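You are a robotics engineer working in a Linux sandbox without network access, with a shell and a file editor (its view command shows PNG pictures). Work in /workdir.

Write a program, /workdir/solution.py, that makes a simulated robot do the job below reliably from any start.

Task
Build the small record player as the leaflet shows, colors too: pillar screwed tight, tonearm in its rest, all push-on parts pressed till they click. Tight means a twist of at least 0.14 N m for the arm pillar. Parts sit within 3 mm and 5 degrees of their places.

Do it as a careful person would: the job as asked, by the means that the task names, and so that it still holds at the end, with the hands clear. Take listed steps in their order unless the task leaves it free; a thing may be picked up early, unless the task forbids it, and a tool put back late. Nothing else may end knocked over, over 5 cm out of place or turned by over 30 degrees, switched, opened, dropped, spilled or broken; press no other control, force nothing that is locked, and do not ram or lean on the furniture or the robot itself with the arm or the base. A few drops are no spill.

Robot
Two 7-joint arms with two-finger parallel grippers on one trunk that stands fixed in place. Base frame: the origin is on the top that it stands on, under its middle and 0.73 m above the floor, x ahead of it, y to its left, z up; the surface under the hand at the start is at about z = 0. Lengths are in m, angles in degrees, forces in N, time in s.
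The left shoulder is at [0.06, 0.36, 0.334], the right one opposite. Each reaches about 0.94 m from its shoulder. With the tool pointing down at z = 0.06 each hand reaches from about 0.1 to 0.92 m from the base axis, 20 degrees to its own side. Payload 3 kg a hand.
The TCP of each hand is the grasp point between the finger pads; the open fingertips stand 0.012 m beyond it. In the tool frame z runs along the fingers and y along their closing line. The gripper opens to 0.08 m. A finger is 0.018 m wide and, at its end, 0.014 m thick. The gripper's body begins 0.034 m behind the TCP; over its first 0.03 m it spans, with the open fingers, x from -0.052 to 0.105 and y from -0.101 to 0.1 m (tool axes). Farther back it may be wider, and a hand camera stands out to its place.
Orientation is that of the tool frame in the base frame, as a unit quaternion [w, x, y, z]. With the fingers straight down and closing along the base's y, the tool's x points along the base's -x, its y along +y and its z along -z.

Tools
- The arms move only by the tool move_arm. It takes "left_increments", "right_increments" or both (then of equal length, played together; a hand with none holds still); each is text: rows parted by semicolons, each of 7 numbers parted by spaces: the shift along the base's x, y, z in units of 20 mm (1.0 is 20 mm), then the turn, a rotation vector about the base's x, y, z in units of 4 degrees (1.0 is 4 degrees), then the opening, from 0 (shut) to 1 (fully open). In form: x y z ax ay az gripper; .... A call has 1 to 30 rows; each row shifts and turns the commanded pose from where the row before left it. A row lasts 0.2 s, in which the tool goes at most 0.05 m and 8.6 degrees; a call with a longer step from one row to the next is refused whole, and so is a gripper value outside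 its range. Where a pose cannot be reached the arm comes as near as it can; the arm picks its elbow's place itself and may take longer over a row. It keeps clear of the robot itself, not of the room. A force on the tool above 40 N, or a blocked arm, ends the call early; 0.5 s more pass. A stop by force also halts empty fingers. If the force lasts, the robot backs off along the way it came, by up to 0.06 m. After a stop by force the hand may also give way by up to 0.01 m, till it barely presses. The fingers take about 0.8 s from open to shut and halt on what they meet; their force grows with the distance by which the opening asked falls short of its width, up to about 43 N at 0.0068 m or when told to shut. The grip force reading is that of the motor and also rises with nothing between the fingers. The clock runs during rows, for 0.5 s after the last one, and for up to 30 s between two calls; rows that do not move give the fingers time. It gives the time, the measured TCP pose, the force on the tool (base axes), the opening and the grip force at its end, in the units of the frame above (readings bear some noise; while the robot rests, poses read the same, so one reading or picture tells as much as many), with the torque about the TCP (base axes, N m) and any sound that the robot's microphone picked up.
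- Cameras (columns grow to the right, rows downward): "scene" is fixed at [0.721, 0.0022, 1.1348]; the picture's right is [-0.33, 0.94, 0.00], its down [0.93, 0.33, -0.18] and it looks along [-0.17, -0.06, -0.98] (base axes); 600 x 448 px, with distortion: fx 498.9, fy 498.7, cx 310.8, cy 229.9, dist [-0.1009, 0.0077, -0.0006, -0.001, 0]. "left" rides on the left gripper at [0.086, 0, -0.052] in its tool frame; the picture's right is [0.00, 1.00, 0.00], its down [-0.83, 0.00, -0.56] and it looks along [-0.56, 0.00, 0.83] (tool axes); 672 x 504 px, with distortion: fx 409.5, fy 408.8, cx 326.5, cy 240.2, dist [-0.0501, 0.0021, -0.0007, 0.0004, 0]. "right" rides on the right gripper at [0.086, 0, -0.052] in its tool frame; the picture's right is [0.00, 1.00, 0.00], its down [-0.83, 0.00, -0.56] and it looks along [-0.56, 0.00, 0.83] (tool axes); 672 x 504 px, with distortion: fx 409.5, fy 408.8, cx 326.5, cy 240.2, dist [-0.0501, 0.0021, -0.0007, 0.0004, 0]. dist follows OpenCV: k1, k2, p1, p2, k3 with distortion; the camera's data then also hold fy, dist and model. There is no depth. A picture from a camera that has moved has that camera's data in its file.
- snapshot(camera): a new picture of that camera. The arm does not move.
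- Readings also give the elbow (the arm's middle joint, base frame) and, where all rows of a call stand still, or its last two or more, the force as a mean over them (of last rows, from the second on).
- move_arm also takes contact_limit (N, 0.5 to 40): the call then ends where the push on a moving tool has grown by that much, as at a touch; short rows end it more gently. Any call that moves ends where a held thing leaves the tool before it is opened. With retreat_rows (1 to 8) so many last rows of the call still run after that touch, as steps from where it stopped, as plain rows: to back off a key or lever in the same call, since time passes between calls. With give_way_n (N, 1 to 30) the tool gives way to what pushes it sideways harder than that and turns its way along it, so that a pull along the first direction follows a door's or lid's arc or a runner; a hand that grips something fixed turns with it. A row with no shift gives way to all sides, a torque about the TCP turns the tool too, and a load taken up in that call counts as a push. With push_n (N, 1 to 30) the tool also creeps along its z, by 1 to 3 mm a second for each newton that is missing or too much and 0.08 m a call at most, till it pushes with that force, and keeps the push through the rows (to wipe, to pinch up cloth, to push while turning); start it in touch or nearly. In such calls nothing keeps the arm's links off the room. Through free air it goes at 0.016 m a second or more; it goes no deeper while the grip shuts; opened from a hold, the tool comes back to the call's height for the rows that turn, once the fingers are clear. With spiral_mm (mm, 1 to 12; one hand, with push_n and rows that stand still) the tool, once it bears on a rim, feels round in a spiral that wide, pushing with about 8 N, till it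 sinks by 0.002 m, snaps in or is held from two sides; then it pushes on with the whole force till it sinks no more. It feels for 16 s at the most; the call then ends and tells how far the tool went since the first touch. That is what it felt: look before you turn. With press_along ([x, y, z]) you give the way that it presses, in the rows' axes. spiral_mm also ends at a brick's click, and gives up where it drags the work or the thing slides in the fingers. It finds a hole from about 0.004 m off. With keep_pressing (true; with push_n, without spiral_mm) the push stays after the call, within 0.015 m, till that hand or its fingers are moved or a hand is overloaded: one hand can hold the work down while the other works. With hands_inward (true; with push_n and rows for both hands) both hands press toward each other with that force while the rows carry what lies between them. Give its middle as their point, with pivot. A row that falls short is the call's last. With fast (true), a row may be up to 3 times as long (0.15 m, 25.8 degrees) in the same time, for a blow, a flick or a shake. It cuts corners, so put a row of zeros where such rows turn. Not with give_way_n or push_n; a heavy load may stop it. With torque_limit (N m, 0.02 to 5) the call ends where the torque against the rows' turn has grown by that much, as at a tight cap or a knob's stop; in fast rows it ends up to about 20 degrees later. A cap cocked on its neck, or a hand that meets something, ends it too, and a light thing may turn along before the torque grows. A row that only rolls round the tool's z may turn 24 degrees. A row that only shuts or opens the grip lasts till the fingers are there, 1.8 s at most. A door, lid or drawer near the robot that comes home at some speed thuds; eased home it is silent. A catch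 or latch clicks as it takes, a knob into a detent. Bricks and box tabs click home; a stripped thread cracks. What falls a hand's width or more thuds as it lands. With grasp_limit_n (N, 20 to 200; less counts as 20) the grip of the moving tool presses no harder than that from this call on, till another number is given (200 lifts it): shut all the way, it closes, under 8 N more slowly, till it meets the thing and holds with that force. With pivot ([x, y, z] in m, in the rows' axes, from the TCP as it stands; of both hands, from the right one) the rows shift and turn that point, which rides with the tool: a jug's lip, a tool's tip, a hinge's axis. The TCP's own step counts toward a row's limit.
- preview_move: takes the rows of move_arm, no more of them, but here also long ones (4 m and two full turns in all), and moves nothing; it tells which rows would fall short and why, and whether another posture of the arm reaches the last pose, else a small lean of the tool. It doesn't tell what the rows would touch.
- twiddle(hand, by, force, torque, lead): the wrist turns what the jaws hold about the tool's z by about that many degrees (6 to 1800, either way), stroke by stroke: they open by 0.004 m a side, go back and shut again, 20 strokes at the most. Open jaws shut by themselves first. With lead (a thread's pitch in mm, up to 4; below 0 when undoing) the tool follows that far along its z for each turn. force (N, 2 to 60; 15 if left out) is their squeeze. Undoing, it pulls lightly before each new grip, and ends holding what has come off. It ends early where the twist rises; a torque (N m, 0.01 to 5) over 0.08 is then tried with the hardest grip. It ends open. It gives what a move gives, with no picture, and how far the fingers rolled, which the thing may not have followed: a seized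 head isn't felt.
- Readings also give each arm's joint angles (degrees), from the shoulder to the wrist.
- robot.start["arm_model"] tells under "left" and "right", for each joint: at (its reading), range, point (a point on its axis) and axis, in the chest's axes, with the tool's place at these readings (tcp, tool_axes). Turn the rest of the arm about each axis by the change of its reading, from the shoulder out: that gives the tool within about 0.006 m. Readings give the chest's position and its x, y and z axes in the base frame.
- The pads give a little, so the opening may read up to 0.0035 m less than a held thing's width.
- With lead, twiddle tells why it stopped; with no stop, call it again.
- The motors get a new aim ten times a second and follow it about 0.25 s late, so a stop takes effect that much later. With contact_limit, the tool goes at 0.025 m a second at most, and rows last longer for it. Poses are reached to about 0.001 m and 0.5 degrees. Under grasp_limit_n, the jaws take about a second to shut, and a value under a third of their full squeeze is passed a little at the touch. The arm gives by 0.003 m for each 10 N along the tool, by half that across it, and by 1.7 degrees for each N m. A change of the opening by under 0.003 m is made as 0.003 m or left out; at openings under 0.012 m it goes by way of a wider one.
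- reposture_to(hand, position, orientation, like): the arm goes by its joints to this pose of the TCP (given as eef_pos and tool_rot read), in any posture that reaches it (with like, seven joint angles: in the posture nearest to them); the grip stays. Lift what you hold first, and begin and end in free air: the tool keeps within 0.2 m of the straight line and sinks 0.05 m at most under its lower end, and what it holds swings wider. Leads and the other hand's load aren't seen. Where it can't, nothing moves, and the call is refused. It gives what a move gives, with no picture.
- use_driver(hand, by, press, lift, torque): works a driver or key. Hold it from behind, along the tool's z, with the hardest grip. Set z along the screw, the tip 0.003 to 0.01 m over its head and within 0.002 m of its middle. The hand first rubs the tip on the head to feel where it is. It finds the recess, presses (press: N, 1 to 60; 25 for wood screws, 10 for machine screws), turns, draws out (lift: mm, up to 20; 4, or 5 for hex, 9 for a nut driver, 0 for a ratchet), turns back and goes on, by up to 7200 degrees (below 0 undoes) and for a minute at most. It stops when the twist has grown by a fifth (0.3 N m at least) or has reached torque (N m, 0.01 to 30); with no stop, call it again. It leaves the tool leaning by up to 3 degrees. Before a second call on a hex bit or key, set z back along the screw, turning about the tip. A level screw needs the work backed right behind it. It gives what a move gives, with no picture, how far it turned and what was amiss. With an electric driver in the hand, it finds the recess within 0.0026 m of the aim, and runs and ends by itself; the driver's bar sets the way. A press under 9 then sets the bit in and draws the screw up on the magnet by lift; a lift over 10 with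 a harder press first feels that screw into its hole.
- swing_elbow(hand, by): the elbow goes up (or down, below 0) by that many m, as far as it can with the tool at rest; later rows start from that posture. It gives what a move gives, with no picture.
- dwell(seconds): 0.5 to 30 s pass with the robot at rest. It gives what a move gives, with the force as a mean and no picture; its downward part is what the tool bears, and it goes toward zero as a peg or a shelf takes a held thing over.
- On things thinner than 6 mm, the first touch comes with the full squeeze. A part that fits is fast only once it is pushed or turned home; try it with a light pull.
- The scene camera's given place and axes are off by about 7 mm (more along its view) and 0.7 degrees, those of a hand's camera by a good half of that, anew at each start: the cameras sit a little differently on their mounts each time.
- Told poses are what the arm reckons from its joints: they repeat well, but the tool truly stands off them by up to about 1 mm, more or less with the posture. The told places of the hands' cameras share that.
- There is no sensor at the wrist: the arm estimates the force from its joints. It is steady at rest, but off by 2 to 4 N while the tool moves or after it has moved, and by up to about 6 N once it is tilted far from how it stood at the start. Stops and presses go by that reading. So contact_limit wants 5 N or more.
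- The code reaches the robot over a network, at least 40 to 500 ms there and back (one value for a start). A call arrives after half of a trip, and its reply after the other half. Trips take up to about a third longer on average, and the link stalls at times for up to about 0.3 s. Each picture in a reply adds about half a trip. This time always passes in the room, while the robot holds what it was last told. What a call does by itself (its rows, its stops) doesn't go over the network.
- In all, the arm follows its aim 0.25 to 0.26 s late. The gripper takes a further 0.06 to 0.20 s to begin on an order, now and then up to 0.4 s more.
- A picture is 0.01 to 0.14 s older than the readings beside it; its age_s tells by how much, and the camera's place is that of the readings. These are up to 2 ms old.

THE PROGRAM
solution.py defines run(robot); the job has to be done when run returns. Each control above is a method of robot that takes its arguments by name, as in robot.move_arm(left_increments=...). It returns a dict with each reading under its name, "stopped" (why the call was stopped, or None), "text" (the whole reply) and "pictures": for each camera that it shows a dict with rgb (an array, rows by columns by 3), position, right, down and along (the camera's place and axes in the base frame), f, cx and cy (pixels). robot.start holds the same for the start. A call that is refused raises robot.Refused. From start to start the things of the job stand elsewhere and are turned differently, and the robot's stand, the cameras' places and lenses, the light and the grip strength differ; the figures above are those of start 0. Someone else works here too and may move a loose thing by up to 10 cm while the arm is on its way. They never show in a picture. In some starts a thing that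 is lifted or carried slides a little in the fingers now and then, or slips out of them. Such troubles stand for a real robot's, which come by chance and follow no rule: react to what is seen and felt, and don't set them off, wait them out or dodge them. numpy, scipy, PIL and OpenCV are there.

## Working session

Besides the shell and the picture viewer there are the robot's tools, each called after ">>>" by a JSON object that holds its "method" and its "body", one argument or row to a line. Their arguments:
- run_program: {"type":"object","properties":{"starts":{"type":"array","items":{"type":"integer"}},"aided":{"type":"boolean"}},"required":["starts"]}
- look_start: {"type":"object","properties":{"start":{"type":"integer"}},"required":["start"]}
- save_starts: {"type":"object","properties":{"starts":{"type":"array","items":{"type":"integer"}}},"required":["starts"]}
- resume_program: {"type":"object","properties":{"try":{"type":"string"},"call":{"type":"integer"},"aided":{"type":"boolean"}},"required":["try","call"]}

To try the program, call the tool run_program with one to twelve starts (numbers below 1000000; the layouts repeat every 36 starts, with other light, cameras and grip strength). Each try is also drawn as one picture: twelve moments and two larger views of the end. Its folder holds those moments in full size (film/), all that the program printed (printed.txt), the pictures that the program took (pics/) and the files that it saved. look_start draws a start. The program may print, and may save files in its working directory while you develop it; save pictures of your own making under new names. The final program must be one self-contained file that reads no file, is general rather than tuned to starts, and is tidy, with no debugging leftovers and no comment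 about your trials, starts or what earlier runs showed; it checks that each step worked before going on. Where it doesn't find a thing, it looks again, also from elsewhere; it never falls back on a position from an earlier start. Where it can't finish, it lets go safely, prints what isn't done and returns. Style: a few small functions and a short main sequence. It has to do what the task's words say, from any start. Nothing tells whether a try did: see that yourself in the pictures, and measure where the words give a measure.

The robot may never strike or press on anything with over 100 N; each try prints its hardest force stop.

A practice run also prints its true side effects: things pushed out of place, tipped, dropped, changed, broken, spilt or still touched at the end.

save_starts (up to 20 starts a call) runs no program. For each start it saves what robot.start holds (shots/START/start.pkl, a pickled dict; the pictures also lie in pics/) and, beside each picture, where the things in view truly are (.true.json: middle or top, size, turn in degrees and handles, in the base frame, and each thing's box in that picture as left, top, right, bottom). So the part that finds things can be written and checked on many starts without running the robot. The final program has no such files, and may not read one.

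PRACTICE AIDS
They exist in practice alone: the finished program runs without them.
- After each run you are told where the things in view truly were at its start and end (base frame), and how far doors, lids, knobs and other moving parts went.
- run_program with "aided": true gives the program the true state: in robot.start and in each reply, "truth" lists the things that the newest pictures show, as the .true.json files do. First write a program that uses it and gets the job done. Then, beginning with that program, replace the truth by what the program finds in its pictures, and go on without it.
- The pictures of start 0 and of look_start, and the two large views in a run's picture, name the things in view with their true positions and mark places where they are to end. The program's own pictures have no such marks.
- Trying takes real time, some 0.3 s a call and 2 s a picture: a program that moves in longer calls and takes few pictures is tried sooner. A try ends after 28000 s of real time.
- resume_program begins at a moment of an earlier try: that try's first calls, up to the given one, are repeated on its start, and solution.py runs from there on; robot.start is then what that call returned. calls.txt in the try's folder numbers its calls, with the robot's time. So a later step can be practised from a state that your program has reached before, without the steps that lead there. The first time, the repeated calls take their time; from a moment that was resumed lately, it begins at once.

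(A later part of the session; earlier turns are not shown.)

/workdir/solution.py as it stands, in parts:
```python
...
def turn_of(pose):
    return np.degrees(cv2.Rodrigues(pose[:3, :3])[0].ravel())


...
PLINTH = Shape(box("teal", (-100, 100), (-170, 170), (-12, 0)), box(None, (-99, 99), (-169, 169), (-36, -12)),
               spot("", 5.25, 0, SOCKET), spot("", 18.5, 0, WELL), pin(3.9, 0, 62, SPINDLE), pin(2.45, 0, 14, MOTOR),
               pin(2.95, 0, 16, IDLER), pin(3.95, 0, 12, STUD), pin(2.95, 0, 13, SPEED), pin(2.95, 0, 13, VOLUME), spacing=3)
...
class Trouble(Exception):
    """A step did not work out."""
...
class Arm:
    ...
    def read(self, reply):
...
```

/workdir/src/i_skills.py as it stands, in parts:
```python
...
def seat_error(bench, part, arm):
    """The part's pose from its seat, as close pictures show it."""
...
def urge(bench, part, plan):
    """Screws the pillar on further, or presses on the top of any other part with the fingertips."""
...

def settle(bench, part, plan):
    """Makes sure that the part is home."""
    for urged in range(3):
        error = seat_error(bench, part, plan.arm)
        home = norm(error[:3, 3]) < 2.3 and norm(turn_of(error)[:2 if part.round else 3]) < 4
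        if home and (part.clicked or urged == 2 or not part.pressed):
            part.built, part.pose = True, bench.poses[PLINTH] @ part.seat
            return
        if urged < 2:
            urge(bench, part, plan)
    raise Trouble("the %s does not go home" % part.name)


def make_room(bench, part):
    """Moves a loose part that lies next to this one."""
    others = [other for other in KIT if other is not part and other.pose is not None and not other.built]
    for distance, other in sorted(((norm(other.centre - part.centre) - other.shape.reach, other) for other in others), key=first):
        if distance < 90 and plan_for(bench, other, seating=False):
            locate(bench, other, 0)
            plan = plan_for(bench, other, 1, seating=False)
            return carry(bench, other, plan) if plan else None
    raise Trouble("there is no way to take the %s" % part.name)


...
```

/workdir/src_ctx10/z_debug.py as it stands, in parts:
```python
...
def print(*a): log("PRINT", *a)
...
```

```bash
cd /workdir && cat src/f_*.py src/g_*.py
```

```text
# ---------------------------------------------------------------- finding things

CLEAR = 1.25


def materials_at(views, points, things=()):
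    """How much of each material the views show at these points; near views count most."""
    total, weight = np.zeros((len(points), len(NAMES)), np.float32), np.zeros(len(points), np.float32)
    for view, some in itertools.product(views, np.array_split(np.arange(len(points)), 1 + len(points) // 30000)):
        seen = some[view.shows(points[some], things)]
        share = (300 / norm(points[seen] - view.camera[:3, 3], axis=1)) ** 3
        total[seen] += view.materials(view.tones_at(points[seen]), slice(None)) * share[:, None]
        weight[seen] += share
    return total / (weight[:, None] + 1e-3)


def overhead(views, heights, things=()):
    """A map of each material, as the views show it at these heights."""
    points = np.dstack([GRID, np.broadcast_to(heights, GRID.shape[:2])]).reshape(-1, 3)
    return dict(zip(NAMES, materials_at(views, points, things).T.reshape(-1, *GRID.shape[:2])))


def clutter_heights(views, suspect, things):
    """How high things that are not known may stand in the suspect cells: as far up as no view shows the table."""
    heights = np.zeros(GRID.shape[:2], np.float32)
    for level in range(6, 110, 12):
        shares = materials_at(views, np.insert(GRID[suspect], 2, level, axis=1), things)
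        suspect[suspect] = shares[:, :3].sum(1) < 0.12
        suspect = cv2.morphologyEx(suspect.astype(np.uint8), cv2.MORPH_OPEN, disc(4 if level < 10 else 2)) > 0
        heights[suspect] = level + 12
    return heights


def rectangle(seen, inner, outer, yaws):
    """The pose of the inner rectangle (two corners) that stands out most from the outer one in a map."""
    found, steps = [], np.arange(-450, 451, CELL)
    for yaw in yaws:
        local = np.dstack(np.meshgrid(steps, steps, indexing="ij")) @ spin(z=yaw)[:2, :2]
        within, around = (((local > low) & (local < high)).all(-1) for low, high in (inner, outer))
        contrast = cv2.filter2D(seen, -1, within / within.sum() - (around & ~within) / (around & ~within).sum(),
                                borderType=cv2.BORDER_CONSTANT)
        found.append((contrast.max(), shift(*GRID.reshape(-1, 2)[contrast.argmax()]) @ spin(z=yaw)))
    return max(found, key=first)


def rough_plinth(views, where=1):
    """How clearly the plinth stands out by its colour, and about where."""
    seen = overhead(views, 45)
    clear, pose = rectangle((seen["teal"] + seen["mat"]) * where, ((-100, -170), (100, 170)), ((-135, -205), (135, 205)), range(-45, 46, 3))
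    return clear, shift(z=45.1) @ pose


def rough_leaflet(views, plinth):
    """How clearly the foot of the leaflet stands out behind the plinth, and about where."""
    seen = overhead(views, 0)
    paper = (seen["white"] + seen["cream"]) * (GRID[..., 0] < plinth[0, 3] - 100)
    return rectangle(paper, ((-40, -210), (0, 210)), ((-40, -240), (25, 240)), range(-24, 25, 2))


def best_views(views, place, things, count=4):
    """The nearest views that show the place."""
    around = place + 6 * BALL * (1, 1, -1)
    merit = [view.shows(around, things).mean() ** 2 / norm(view.camera[:3, 3] - place) for view in views]
    return [views[k] for k in np.argsort(merit)[::-1][:count] if merit[k] > 0.2 * max(merit)]


def colour_fit(shape, pose, views, things, steps=np.zeros((1, 3)), count=300):
    """For each shift of the pose, how much of the skin that faces the cameras has its own colour in the pictures.

    Chrome counts only where it mirrors what is above."""
    coloured = np.flatnonzero(shape.colours != "")[:count]
    points, normals = apply(pose, shape.skin[coloured, 0]), shape.skin[coloured, 1] @ pose[:3, :3].T
    own, total, weight = np.array([NAMES.index(name) for name in shape.colours[coloured]]), 0, 1e-6
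    for view in views:
        sight = unit(view.camera[:3, 3] - points)
        share = (sight * normals).sum(1)
        seen = (share > 0.1) & ((own != NAMES.index("chrome")) | (2 * share * normals[:, 2] - sight[:, 2] > 0.3))
        seen[seen] = view.shows(points[seen], [(shape, pose), *things])
        tones = sample(view.tones, view.project(points[seen]) + view.drift(points.mean(0), steps))
        total, weight = total + view.materials(tones, own[seen]) @ share[seen], weight + share[seen].sum()
    return total / weight


def edge_fit(shape, pose, views, things, steps=np.zeros((1, 3)), play=0.4):
    """For each shift of the pose, how much of the shape's outline the pictures bear out within so many mm."""
    found, whole, middle = 0, 20, apply(pose, shape.middle)
    for view in views:
        outline = Outline(shape, pose, view, things)
        pixels, aside = outline.pixels + view.drift(middle, steps), outline.normal * play * 410 / norm(view.camera[:3, 3] - middle)
        match = np.max([view.along(sample(view.edges, pixels + k * aside), outline.normal)[0] for k in (-1, 0, 1)], 0)
        found, whole = found + (match * np.abs(match)) @ outline.weight, whole + outline.weight.sum()
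    return found / whole


def bore_fit(part, pose, views, things):
    """From -1 to 1: whether the ends that the pictures show are open or closed as the part's are."""
    ring = np.array([(np.cos(angle), np.sin(angle), 0) for angle in np.radians(range(0, 360, 45))])
    total, weight, radius = 0, 0.3, max(part.bores)
    for bore, height, outward in zip(part.bores, (0, part.top), (-1, 1)):
        points = apply(pose, np.vstack([ring * (radius + 2.3), ring * radius * 0.3, ring * radius * 0.7]) + UP * height)
        for view in views if radius else ():
            share = max(0, outward * pose[:3, 2] @ unit(view.camera[:3, 3] - points[0]) - 0.25) * view.shows(points, things).all()
            outer, inner = np.split(view.tones_at(points)[:, 2], [len(ring)])
            darkness = np.clip((np.median(outer) - np.sort(inner)[:4].mean() - 0.25) / 0.15, -1, 1)
            total, weight = total + share * darkness * (1 if bore else -1), weight + share
    return total / weight


def footing(heights):
    """The lowest and the highest that the floor of this height map may be in each cell."""
    return np.dstack([cv2.erode(heights, disc(2)), cv2.dilate(heights, disc(1))])


def wobble(shape, pose, floor):
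    """By how many mm the pose falls short of resting on the floor: sunk into it, afloat or about to tip."""
    points = apply(pose, shape.corners)
    least, most = points[:, 2] - floor[cells(points)].T
    slopes = np.array(list(itertools.product(np.linspace(-0.5, 0.5, 11), repeat=2)))
    return max(-least.min(), (most - slopes @ (points - apply(pose, shape.centres[0]))[:, :2].T).min(1).max())


def merit(part, pose, views, things):
    fits = edge_fit(part.shape, pose, views, things) + 0.6 * colour_fit(part.shape, pose, views, things)
    return fits[0] + 0.12 * bore_fit(part, pose, views, things) + 0.04 * pose[2, 2]


def stances(part, tilts):
    """The turns with these tilts in which the part looks different."""
    step = int(np.clip(330 / part.shape.reach, 4, 24))
    return [spin(z=yaw) @ spin(y=tilt) for tilt in tilts
            for yaw in range(0, 360, step if not part.round else 360 if tilt % 180 == 0 else 45 if tilt % 150 < 30 else step)]


def variations(part, pose):
    """Turns near that of the pose, also end for end and rolled."""
    lean = min(12, 200 / part.shape.reach)
    return [frame(turn=turn_of(pose)) @ spin(x * lean, y * lean) @ spin(x=flip) @ spin(z=roll) for x in (-1, 0, 1) for y in (-1, 0, 1)
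            for flip in (0, 180)[:len(part.lies)] for roll in range(0, 180, 45 if part.name == "arm rest" else 180)]


def guess(part, turn, place, views, floor):
    """The best (fit, pose) of the part, turned like that, at rest near the place."""
    shape, span = part.shape, 16 if part.top > 50 else 10
    steps = np.array([(x, y, 0) for x, y in itertools.product(np.arange(-span, span + 1, 2.0), repeat=2) if np.hypot(x, y) <= span])
    pose = shift(*place) @ turn @ shift(*-shape.centres[0])
    points = apply(pose, shape.corners) + steps[:, None]
    steps[:, 2] = (floor[cells(points)][..., 0] - points[..., 2]).max(1)
    pose, steps = shift(z=np.median(steps[:, 2])) @ pose, steps - UP * np.median(steps[:, 2])
    fits = edge_fit(shape, pose, views, (), steps, 0.7) + 0.6 * colour_fit(shape, pose, views, (), steps, 80)
    pose = shift(*steps[fits.argmax()]) @ pose
    return fits.max() + 0.12 * bore_fit(part, pose, views, ()), pose


def levelled(part, pose):
    """The nearest pose in which the part can lie on a level floor."""
    lean = min((tilt - tilt_of(pose) for tilt in part.lies), key=abs)
    return nudged(pose, np.r_[0, 0, 0, lean * unit(np.cross(UP, pose[:3, 2] + (1e-6, 0, 0)))], apply(pose, part.shape.centres[0]))


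def polished(part, pose, views, things, floor):
    """The best (merit, pose) near this pose: lying level or, where the floor is uneven, also leaning."""
    def fitted(start, rise, tilt):
        found = refine(part.shape, start, views, things, (2, 2, rise, tilt, tilt, 8), (3, 2, 1.5, 1.2))
        return merit(part, found, views, things) - 0.07 * np.clip(wobble(part.shape, found, floor) - 1, 0, 4) - 0.005 * tilt, found

    uneven = np.ptp(floor[cells(apply(pose, part.shape.corners))]) > 2
    return max([fitted(levelled(part, pose), 0.7, 2 if part.name == "arm rest" else 0.02)]
               + ([fitted(pose, 1.5, 8)] if uneven else []), key=first)


def examine(part, place, views, things, floor, known=None):
    """The best (merit, pose) of the part with its first solid near the place; likely turns are tried first."""
    def best_of(turns, near):
        guesses = sorted((guess(part, turn, near, views[:3], floor) for turn in turns), key=first, reverse=True)
        return max([best] + [polished(part, pose, views, things, floor) for fit, pose in guesses[:3] if fit > 0.3], key=first)

    views, best, lean = best_views(views, place, things), (0, None), min(25, 500 / part.shape.reach)
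    uneven = np.ptp(floor[cells(place + (part.shape.reach + 8) * BALL)]) > 2
    if views and known is not None:
        best = polished(part, known, views, things, floor)
    groups = [variations(part, known) if known is not None else [], stances(part, [tilt for tilt in part.lies if tilt % 180 == 0]),
              stances(part, [tilt for tilt in part.lies if tilt % 180]),
              stances(part, {180 - abs(180 - abs(tilt + way * lean)) for tilt in part.lies for way in (-1, 1) if uneven})]
    for turns in groups if views else ():
        best = best_of(turns, place) if best[0] < CLEAR else best
    return best_of(variations(part, best[1]), apply(best[1], part.shape.centres[0])) if 0.35 < best[0] < CLEAR else best


def first(pair):
    return pair[0]


def peaks(part, seen, likely, count):
    """The cells of an overhead map where a patch like the part's first solid stands out from the ground."""
    shape, radius = part.shape, int(np.sqrt(np.prod(np.sort(np.ptp(part.shape.solids[0][1], axis=0))[1:]) / 4) / CELL)
    centre, reach = shape.centres[0], shape.radii[0]
    colours = np.where(np.isin(shape.colours, ("", "chrome")), "steel", shape.colours)[norm(shape.skin[:, 0] - centre, axis=1) < reach + 1]
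    inner, ring = disc(radius) / disc(radius).sum(), disc(int(reach / CELL) + 8) - np.pad(disc(int(reach / CELL) + 3), 5)
    own = sum(np.sqrt(np.abs(cv2.filter2D(seen[name], -1, inner)) * (colours == name).mean()) for name in set(colours))
    contrast = own ** 2 * cv2.filter2D(sum(seen[name] for name in NAMES[:GROUNDS]), -1, ring / ring.sum()) ** 2 * likely
    tops = np.argwhere((contrast == cv2.dilate(contrast, disc(radius + 2))) & (contrast > np.clip(contrast.max(), 0.2, 1) / 4))
    return sorted(map(tuple, tops), key=lambda cell: -contrast[cell])[:count]


def cover(shape, pose):
    """A map of the cells under the shape."""
    corners = np.transpose(cells(apply(pose, shape.corners)))[:, ::-1].astype(np.int32)
    return cv2.fillConvexPoly(np.zeros(GRID.shape[:2], np.uint8), cv2.convexHull(corners), 1) > 0


def identify(parts, views, things, floor, seen, likely, least, earlier):
    """Gives poses to the parts that the views show, to the clearest first; earlier poses and places compete too.

    A find counts less in unlikely cells, and where the part has been sought in vain."""
    def trust(part, fit, pose):
        centre = apply(pose, part.shape.centres[0])
        fit *= likely[cells(centre)]
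        return (fit > least) * fit * 0.8 ** sum(norm(place - centre) < 60 for place in part.sought)

    tried = {(part, None): found for part, found in earlier.items()}
    for count, enough in ((1, CLEAR), (2, 1.1), (4, 0.95), (12, 0)):
        for part in (part for part in parts if part.pose is None):
            for cell in peaks(part, seen, likely, count) + [cells(place) for place in part.sought]:
                if (part, cell) not in tried:
                    tried[part, cell] = examine(part, np.r_[GRID[cell], floor[cell][0] + 10], views, things, floor)
        finds = [(part, fit, pose) for (part, _), (fit, pose) in tried.items() if fit > least]
        for part, fit, pose in sorted(finds, key=lambda find: -trust(*find)):
            if part.pose is None and trust(part, fit, pose) > enough:
                part.pose, part.fit, likely = pose, fit, likely * ~cover(part.shape, pose)


# ---------------------------------------------------------------- the work place

class Bench:
    """The two arms and what is known of the table."""

    def __init__(self, robot):
        self.arms = [Arm(robot, name) for name in ("left", "right")]
        self.poses, self.clutter = {}, np.full(GRID.shape[:2], 110, np.float32)

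    def things(self, but=None):
        return [*self.poses.items(), *((part.shape, part.pose) for part in KIT if part.pose is not None and part is not but)]

    def terrain(self, but=None, share=1):
        clutter = self.clutter if share == 1 else share * cv2.erode(self.clutter, disc(3))
        return Terrain(np.maximum(relief(self.things(but)), clutter))

    def park(self, arm):
        pose = aim((330, 620 * arm.side, 350))
        if norm(arm.tool - pose) > 20:
            arm.travel(pose, self.terrain())

    def other(self, arm):
        return self.arms[1 - self.arms.index(arm)]

    def use(self, arm):
        """Gets the other arm out of this one's way."""
        self.park(self.other(arm))
        return arm

    def place(self, shape, pose):
        self.poses[shape] = pose
        for part in KIT:
            part.pose = self.poses[PLINTH] @ part.seat if part.built else part.pose

    def refit(self, shape, views, held, but=None):
        """Updates the pose of the plinth or the jig from close pictures, if they show enough of it."""
        others = [thing for thing in self.things(but) if thing[0] is not shape] + held
        if sum(Outline(shape, self.poses[shape], view, others).weight.sum() for view in views) < 80:
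            return
        pose = refine(shape, self.poses[shape], views, others, (2, 2, 0.01, 0.01, 0.01, 1), (10, 6, 3, 2, 1.5, 1.2))
        if edge_fit(shape, pose, views, others)[0] < 0.25:
            raise Trouble("the plinth or the jig is not where it was")
        self.place(shape, pose)

    def overview(self, x, y):
        """A picture of each hand from high up; the hand that is farther over on the other's side goes first."""
        for arm in sorted(self.arms, key=lambda arm: arm.tool[1, 3] * arm.side):
            arm.grip = 80
            arm.travel(aim((x, y * arm.side, 420), 0, 30), self.terrain())
        return [arm.look() for arm in self.arms]

    def tours(self, centre):
        """Pictures of the middle and both ends of the board from all sides."""
        views, terrain = [], self.terrain()
        for arm in self.arms[::-1]:
            views += self.use(arm).tour(centre, terrain, (0, 22, 0, 22)) + arm.tour(centre + (0, 330 * arm.side, 10), terrain)
        return views

    def fitted_plinth(self, pose, views, lenses=()):
        """The best (fit, pose) of the plinth near a rough pose."""
        built = [(part.shape, pose @ part.seat) for part in KIT if part.built]
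        for windows in ((12, 8, 5, 3, 2), (3, 2, 1.5, 1), (1.5, 1)):
            pose = refine(PLINTH, pose, views, built, (10, 10, 0.3, 0.01, 0.01, 2), windows, lenses)
        return edge_fit(PLINTH, pose, views, built)[0], pose

    def balance(self, views):
        """Learns each camera's colour cast from the board."""
        points = apply(self.poses[PLINTH], BOARD.skin[BOARD.skin[:, 1, 2] > 0.9, 0])
        for arm in self.arms:
            tones = np.vstack([view.tones_at(points[view.shows(points, self.things()[:1])]) for view in views if view.lens is arm.lens])
            arm.lens.cast = np.r_[np.median(tones[:, :2], 0) - (0.16, -0.18), np.percentile(tones[:, 2], 70)]

    def first_survey(self):
        """Finds the plinth, the board and the jig that go with it, the leaflet and the parts, and gets to know the cameras."""
        for x, y in ((430, 260), (500, 200), (380, 330)):
            views = self.overview(x, y)
            clear, plinth = rough_plinth(views)
            if clear > 0.25:
                self.place(PLINTH, plinth)
                self.balance(views)
                clear, self.poses[LEAFLET] = rough_leaflet(views, plinth)
            if clear > 0.4:
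                break
        else:
            raise Trouble("the plinth or the leaflet is not to be seen")
        views += self.tours(np.r_[plinth[:2, 3], 220])
        _, plinth = self.fitted_plinth(plinth, views, [arm.lens for arm in self.arms])
        leaflet = refine(LEAFLET, self.poses[LEAFLET], views, [(PLINTH, plinth)], (8, 8, 0.01, 0.01, 0.01, 2), (10, 6, 3, 2))
        self.poses = {PLINTH: plinth, LEAFLET: leaflet, BOARD: plinth, JIG: plinth @ shift(-120, 320, -22.2)}
        self.balance(views)
        self.take_stock(views)

    def survey(self):
        """Looks the whole table over again, from somewhere else than before."""
        views = self.overview(430, 260) + self.tours(np.r_[self.poses[BOARD][:2, 3] + RANDOM.uniform(-45, 45, 2), 220])
        poses = self.poses[PLINTH], rough_plinth(views, cover(BOARD, self.poses[BOARD]))[1]
        self.place(PLINTH, max((self.fitted_plinth(pose, views) for pose in poses), key=first)[1])
        self.take_stock(views)

    def take_stock(self, views):
        """Finds the loose parts that are not clearly where they were, and what else stands about."""
        earlier = {part: examine(part, part.centre, views, self.things(part), self.floor(part), part.pose)
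                   for part in KIT if part.pose is not None and not part.built}
        for part, (fit, pose) in earlier.items():
            part.fit, part.pose = fit, pose if fit > 1 else None
        self.search(KIT, views, 0.6, earlier)
        unknown = (cv2.dilate(relief(self.things()), disc(3)) == 0) & ~self.beyond()
        self.clutter = cv2.dilate(clutter_heights(views, unknown, list(self.poses.items())), disc(4))

    def beyond(self):
        """The cells past the front edge of the board, which is also that of the table."""
        return GRID[..., 0] > self.poses[BOARD][0, 3] + 203

    def floor(self, but=None):
        heights = relief([thing for thing in self.things(but) if thing[0] is not LEAFLET])
        for hole, radius in ((self.poses[JIG], 6), (self.poses[PLINTH] @ SOCKET, 6), (self.poses[PLINTH] @ WELL, 17)):
            heights[(norm(GRID - hole[:2, 3], axis=-1) < radius) & (heights < hole[2, 3] + 1)] -= 13
        return footing(heights)

    def search(self, parts, views, least, earlier):
        """Looks for these parts all over the pictures."""
        things, floor = self.things(), self.floor()
        seen = overhead(views, floor[..., 1] + 14, things)
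        taken = relief([(part.shape, part.pose) for part in KIT if part.pose is not None]) > 0
        seen["board"] = np.maximum(seen["board"], (self.beyond() | taken) * (1 - seen["wood"]))
        near = (np.abs(GRID - self.poses[BOARD][:2, 3] + (35, 0)) < (275, 640)).all(-1)
        allowed = near & (cv2.erode(relief([(LEAFLET, self.poses[LEAFLET])]), disc(2)) == 0)
        identify(parts, views, things, floor, seen, allowed * (1 - 0.25 * taken), least, earlier)
```

```bash
cd /workdir && cat src/h_*.py; cat x_dropper.py
```

```text
# ---------------------------------------------------------------- choosing a grasp

Grasp = collections.namedtuple("Grasp", "tool width worth")
Plan = collections.namedtuple("Plan", "arm grasp opening goal host")
TIPS = [(7, 0, 12), (-7, 0, 12), (9.4, 0, 9.5), (-9.4, 0, 9.5)]


def hold_length(tool, low, high):
    """How much of the part's axis, between two heights, lies between the pads of a tool given in the part's frame."""
    x, _, z = apply(inv(tool), np.arange(low + 0.25, high, 0.5)[:, None] * UP).T
    return 0.5 * ((np.abs(x) < 8.5) & (z > -6) & (z < 11)).sum()


def fits_hand(part, tool, width):
    """Whether the part keeps off the palm, and nothing wider than that meets the pads."""
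    x, y, z = apply(inv(tool), part.shape.corners).T
    return z.min() > -31 and not ((np.abs(x) < 11.5) & (z < 13) & (np.abs(y) > width / 2 + 0.6)).any()


def ease(terrain, tool, width):
    """What the room round the open hand and its lean are worth."""
    room = terrain.hand_room(tool, width + 7) if tool[2, 2] < -0.15 else -2
    return 2 * np.log2(1 + room) - max(0, 125 - tilt_of(tool)) / 6 if room >= 0 else -np.inf


def opening_for(terrain, tool, width, most):
    """How far the fingers open round a thing that wide: as the room allows, by at most so much more than its width."""
    return min(width + 7 + max(0, terrain.finger_room(tool, width + 7)), width + most, 80)


def top_grasps(part):
    """Grasps along the part's axis, as it is built in with; the fingertips stay well above what it is pressed onto."""
    width, low, high = part.waist
    lowest = low + (min(4.9, (high - low) * 0.35) if part.pressed else 1.9)
    tools = [shift(aside, 0, tip + 12) @ DOWN for tip in np.arange(lowest, high - 4.5, 1.5)
             for aside in ((0,) if part.top > 50 or not part.round else (0, -3.5, 3.5))]
    return [Grasp(spin(z=yaw) @ tool, width, hold_length(tool, low, high) / 2 - abs(tool[0, 3]) * 1.5)
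            for tool in tools if fits_hand(part, tool, width) for yaw in range(0, 360, 15 if part.round else 180)]


def side_grasps(part, terrain, girth, tilt):
    """For each way the fingers can come at a girth, the best grasp with which the part can be set down at that tilt."""
    (width, low, high), rise, grasps = girth, part.pose[2, :3], []
    level = np.degrees(np.arctan2(rise[1], rise[0]))
    yaws = range(0, 360, 15) if abs(rise[2]) > 0.7 else [side + roll for side in (0, 180) for roll in (-26, -17, -8, 0, 8, 17, 26)]
    for slant in (slant for slant in range(-180, 180, 6) if abs(abs(slant) - tilt) < 80):
        turn = spin(y=-tilt if slant > 0 else tilt)
        ground = apply(turn, part.shape.corners)[:, 2].min() if tilt else low
        tools = [shift(aside, 0, height) @ DOWN @ spin(y=slant) @ shift(z=-3)
                 for aside in range(-8, 9, 2) for height in np.linspace(low - 5, high + 6, 20)]
        held = [(min(hold_length(tool, low, high), 14) / 2 + 0.05 * (tool[2, 3] - abs(tool[0, 3])) - 4 * (width < 10), tool) for tool in tools
                if apply(turn @ tool, TIPS)[:, 2].min() > ground + 1.6 and hold_length(tool, low, high) >= min(5, (high - low) * 0.35)
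                and fits_hand(part, tool, width)]
        for yaw in yaws if held else ():
            turned = [Grasp(spin(z=level + yaw) @ tool, width, worth) for worth, tool in held[::1 + len(held) // 40]]
            grasps.append(max(turned, key=lambda grasp: grasp.worth + ease(terrain, part.pose @ grasp.tool, width)))
    return [grasp for grasp in grasps if part.round or fits_hand(part, grasp.tool, width)]


def pinches(part):
    """Grasps from above, across a solid of the part from any side, in which it neither turns nor squeezes out."""
    def between(tool, beyond=0):
        x, y, z = apply(inv(tool), part.shape.points).T
        return np.r_[0, y[(np.abs(x) < 9.4 + beyond) & (z < 11 + beyond)]]

    axis = part.pose[:2, 2 if 45 < tilt_of(part.pose) < 135 else 0]
    centres = apply(part.pose, [corners.mean(0) for _, corners in part.shape.solids if np.ptp(corners[:, 2]) > 3])
    for centre, yaw, lean, aside, rise in itertools.product(centres, range(0, 360, 15), (-20, 0, 20), (-5, 0, 5), (6, 8.5)):
        tool = inv(part.pose) @ aim(centre, yaw + np.degrees(np.arctan2(axis[1], axis[0])), lean) @ shift(aside, 0, -rise)
        y = between(tool)
        width, tool = np.ptp(y), tool @ shift(y=(y.max() + y.min()) / 2)
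        if (len(y) > 20 and width < 66 and fits_hand(part, tool, width) and np.ptp(between(tool, 3.5)) < width + 1
                and min(np.ptp(between(tool @ spin(z=turn))) for turn in (-12, 12)) > width - 0.3):
            yield Grasp(tool, width, 3 - abs(aside) / 3 - width / 7 - rise / 3)


def free_spots(bench, part):
    """Level places, clear of pins, holes and other things, where the part can be set down."""
    edge = part.waist[0] / 2 + 12
    rim = [(x * (100 - edge), y, 0) for x in (-1, 1) for y in range(-135, 136, 45)]
    rim += [(x, y * (170 - edge), 0) for x in (-45, 0, 45) for y in (-1, 1)]
    spots = [*apply(bench.poses[PLINTH], [spot for spot in rim if norm(spot - WELL[:3, 3]) > 25 + edge]),
             *apply(bench.poses[BOARD], [(x, y, -36) for x in (-70, -20, 30, 80, 130) for y in (-350, -300, -250, 250, 300, 350)])]
    heights = np.maximum(relief(bench.things(part)), bench.clutter)
    return [spot for spot in spots if norm(spot - part.centre) > 30
            and norm(GRID[heights > spot[2] + 2] - spot[:2], axis=1).min() > part.shape.reach + 10]


def seats(bench, part):
    """Goals (pose, host, cost) on the part's seat; a loose part may be let go a little above it."""
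    return [(shift(z=drop) @ bench.poses[PLINTH] @ part.seat @ spin(z=yaw), PLINTH, 3 * drop ** 0.5)
            for drop in ((0,) if part.pressed else (0, 3, 6, 9))
            for yaw in range(0, 360, 15 if part.round else 180 if part.name == "arm rest" else 360)]


def beds(bench, part, tilt, spots, terrain, grasp):
    """Goals where the part stands or lies at that tilt; where it lies, best with room for a hand to lean far over its top."""
    if part.name == "arm rest" and tilt == 0:
        return [(bench.poses[JIG] @ shift(z=-12) @ spin(z=yaw), JIG, 0) for yaw in range(0, 360, 10)]
    turn = spin(y=tilt) @ spin(z=-np.degrees(np.arctan2(grasp.tool[1, 2], grasp.tool[0, 2]))) @ shift(*-part.shape.middle)
    turn = shift(z=-apply(turn, part.shape.corners)[:, 2].min()) @ turn
    return [(shift(*spot) @ spin(z=yaw) @ turn, None,
             sum(12 for lean in (36, 64) if tilt > 45 and terrain.room(apply(aim(spot + UP * 8, yaw, lean), terrain.BODY)) < 8))
            for spot in RANDOM.permutation(spots)[:16] for yaw in range(0, 360, 30)]


def best_plan(bench, part, grasps, goals_of, terrain, whim):
    """The best plan that an arm can carry out, with so much of chance in the choice; or None."""
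    known, plans, highest = {}, [], bench.terrain(part)

    def once(tool, what, find):
        key = (tool[:3] * (50, 50, 50, 2)).round().astype(int).tobytes(), what
        known[key] = known[key] if key in known else find()
        return known[key]

    def reached(arm, tool):
        return once(tool, arm, lambda: arm.reaching(tool, highest, 80, 2.5) is not None)

    def best_for(grasp, start):
        arms, ranked = [arm for arm in bench.arms if reached(arm, start)], []
        for goal, host, cost in goals_of(grasp) if arms else ():
            end = goal @ grasp.tool
            value = once(end, grasp.width, lambda: ease(terrain, end, grasp.width) + RANDOM.normal(0, whim)) - cost
            value -= norm(end[:2, 3] - start[:2, 3]) / 150 + norm(end[:3, :3] - start[:3, :3]) / 3
            ranked += [(value - norm([start[:3, 3], end[:3, 3]] - arm.anchors[0], axis=1).sum() / 150, Plan(arm, grasp, 0, goal, host))
                       for arm in arms if value > -np.inf]
        return next((pair for pair in sorted(ranked, key=first, reverse=True)[:40] if reached(pair[1].arm, pair[1].goal @ grasp.tool)), None)

    takings = [(grasp.worth + ease(terrain, part.pose @ grasp.tool, grasp.width) + RANDOM.normal(0, whim), grasp) for grasp in grasps]
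    for taking, grasp in sorted((pair for pair in takings if pair[0] > -np.inf), key=first, reverse=True)[:250]:
        found = best_for(grasp, part.pose @ grasp.tool) if len(plans) < 40 else None
        plans += [(taking + found[0], found[1])] if found else []
    if plans:
        plan = max(plans, key=first)[1]
        return plan._replace(opening=opening_for(terrain, part.pose @ plan.grasp.tool, plan.grasp.width, 15))


def plan_to_move(bench, part, terrain, whim):
    """How to stand the part up or, failing that, to lay it down where it is easier to take.

    A round part may be let go a little short of level; it settles by itself."""
    spots, now = free_spots(bench, part), round(tilt_of(levelled(part, part.pose)))
    for tilt in (lie + short for lie in part.lies for short in ((0, 13) if part.round else (0,)) if lie + short <= now):
        grasps = [grasp for girth in part.girths for grasp in side_grasps(part, terrain, girth, tilt)]
        grasps += pinches(part) if tilt == now else []
        plan = best_plan(bench, part, grasps, lambda grasp: beds(bench, part, tilt, spots, terrain, grasp), terrain, whim)
        if plan:
            return plan


def plan_for(bench, part, whim=0, seating=True):
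    """How to build the part in or else to move it; if need be, hoping that unknown things are lower than they might be."""
    goals, grasps = seats(bench, part), top_grasps(part) if seating and tilt_of(part.pose) < 40 else []
    for terrain in (bench.terrain(part, share) for share in (1, 0.8, 0.6, 0.4)):
        plan = best_plan(bench, part, grasps, lambda grasp: goals, terrain, whim) or plan_to_move(bench, part, terrain, whim)
        if plan:
            return plan
_swing, _carry = Arm.swing, carry
DROPS, DONE = np.random.default_rng(int(time.time() * 1000) % 100000), set()
def swing(arm, start, end, pose):
    if len(arm.load) and STATE.get("drop"):
        STATE["drop"] = False
        f = DROPS.uniform(0, 0.9); mid = start + f * (end - start)
        if f > 0.25: _swing(arm, start, mid, arm.chain(mid)[0])
        else: f = 0
        nxt = arm.chain(start + (f + 0.1) * (end - start))[0]
        arm.move(nxt, grip=arm.opening + 10, pace=15, wait=2); arm.move(grip=0, wait=1)
        log("DROPPED at", arm.tool[:3, 3], "opening", arm.opening)
        return "DROPPED"
    return _swing(arm, start, end, pose)
Arm.swing = swing
def carry(bench, part, plan):
    STATE["drop"] = part.name not in DONE and DROPS.random() < {"tonearm": 1, "platter": 0.4}.get(part.name, 0.22)
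    if STATE["drop"]: DONE.add(part.name)
    return _carry(bench, part, plan)
```

```bash
cd /workdir && export OMP_NUM_THREADS=1 OPENBLAS_NUM_THREADS=1 && cp -r src src_ctx11 && python - <<'E'
f='src/i_skills.py'; s=open(f).read()
old=s[s.index('def settle('):s.index('def make_room(')]
new='''def settle(bench, part, plan):
    """Makes sure that the part is home; tells if it is in its place but neither clicked nor turned tight."""
    for urged in range(3):
        error = seat_error(bench, part, plan.arm)
        home = norm(error[:3, 3]) < 2.3 and norm(turn_of(error)[:2 if part.round else 3]) < 4
        fast = part.clicked or not part.pressed
        if (home and fast) or urged == 2:
            break
        urge(bench, part, plan)
    if not home:
        raise Trouble("the %s does not go home" % part.name)
    if not fast:
        print("Not confirmed: the %s is in its place, but neither clicked nor turned tight" % part.name)
    part.built, part.pose = True, bench.poses[PLINTH] @ part.seat


'''
open(f,'w').write(s.replace(old,new))
E
./mk final && cp solution.py final_v6.py && diff final_v5.py final_v6.py; grep -n -i -E "open\(|pickle|truth|debug|TODO|trial|start [0-9]" solution.py
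```

```text
1399 solution.py
1318c1318
<     """Makes sure that the part is home."""
---
>     """Makes sure that the part is home; tells if it is in its place but neither clicked nor turned tight."""
1322,1327c1322,1330
<         if home and (part.clicked or urged == 2 or not part.pressed):
<             part.built, part.pose = True, bench.poses[PLINTH] @ part.seat
<             return
<         if urged < 2:
<             urge(bench, part, plan)
<     raise Trouble("the %s does not go home" % part.name)
---
>         fast = part.clicked or not part.pressed
>         if (home and fast) or urged == 2:
>             break
>         urge(bench, part, plan)
>     if not home:
>         raise Trouble("the %s does not go home" % part.name)
>     if not fast:
>         print("Not confirmed: the %s is in its place, but neither clicked nor turned tight" % part.name)
>     part.built, part.pose = True, bench.poses[PLINTH] @ part.seat
```

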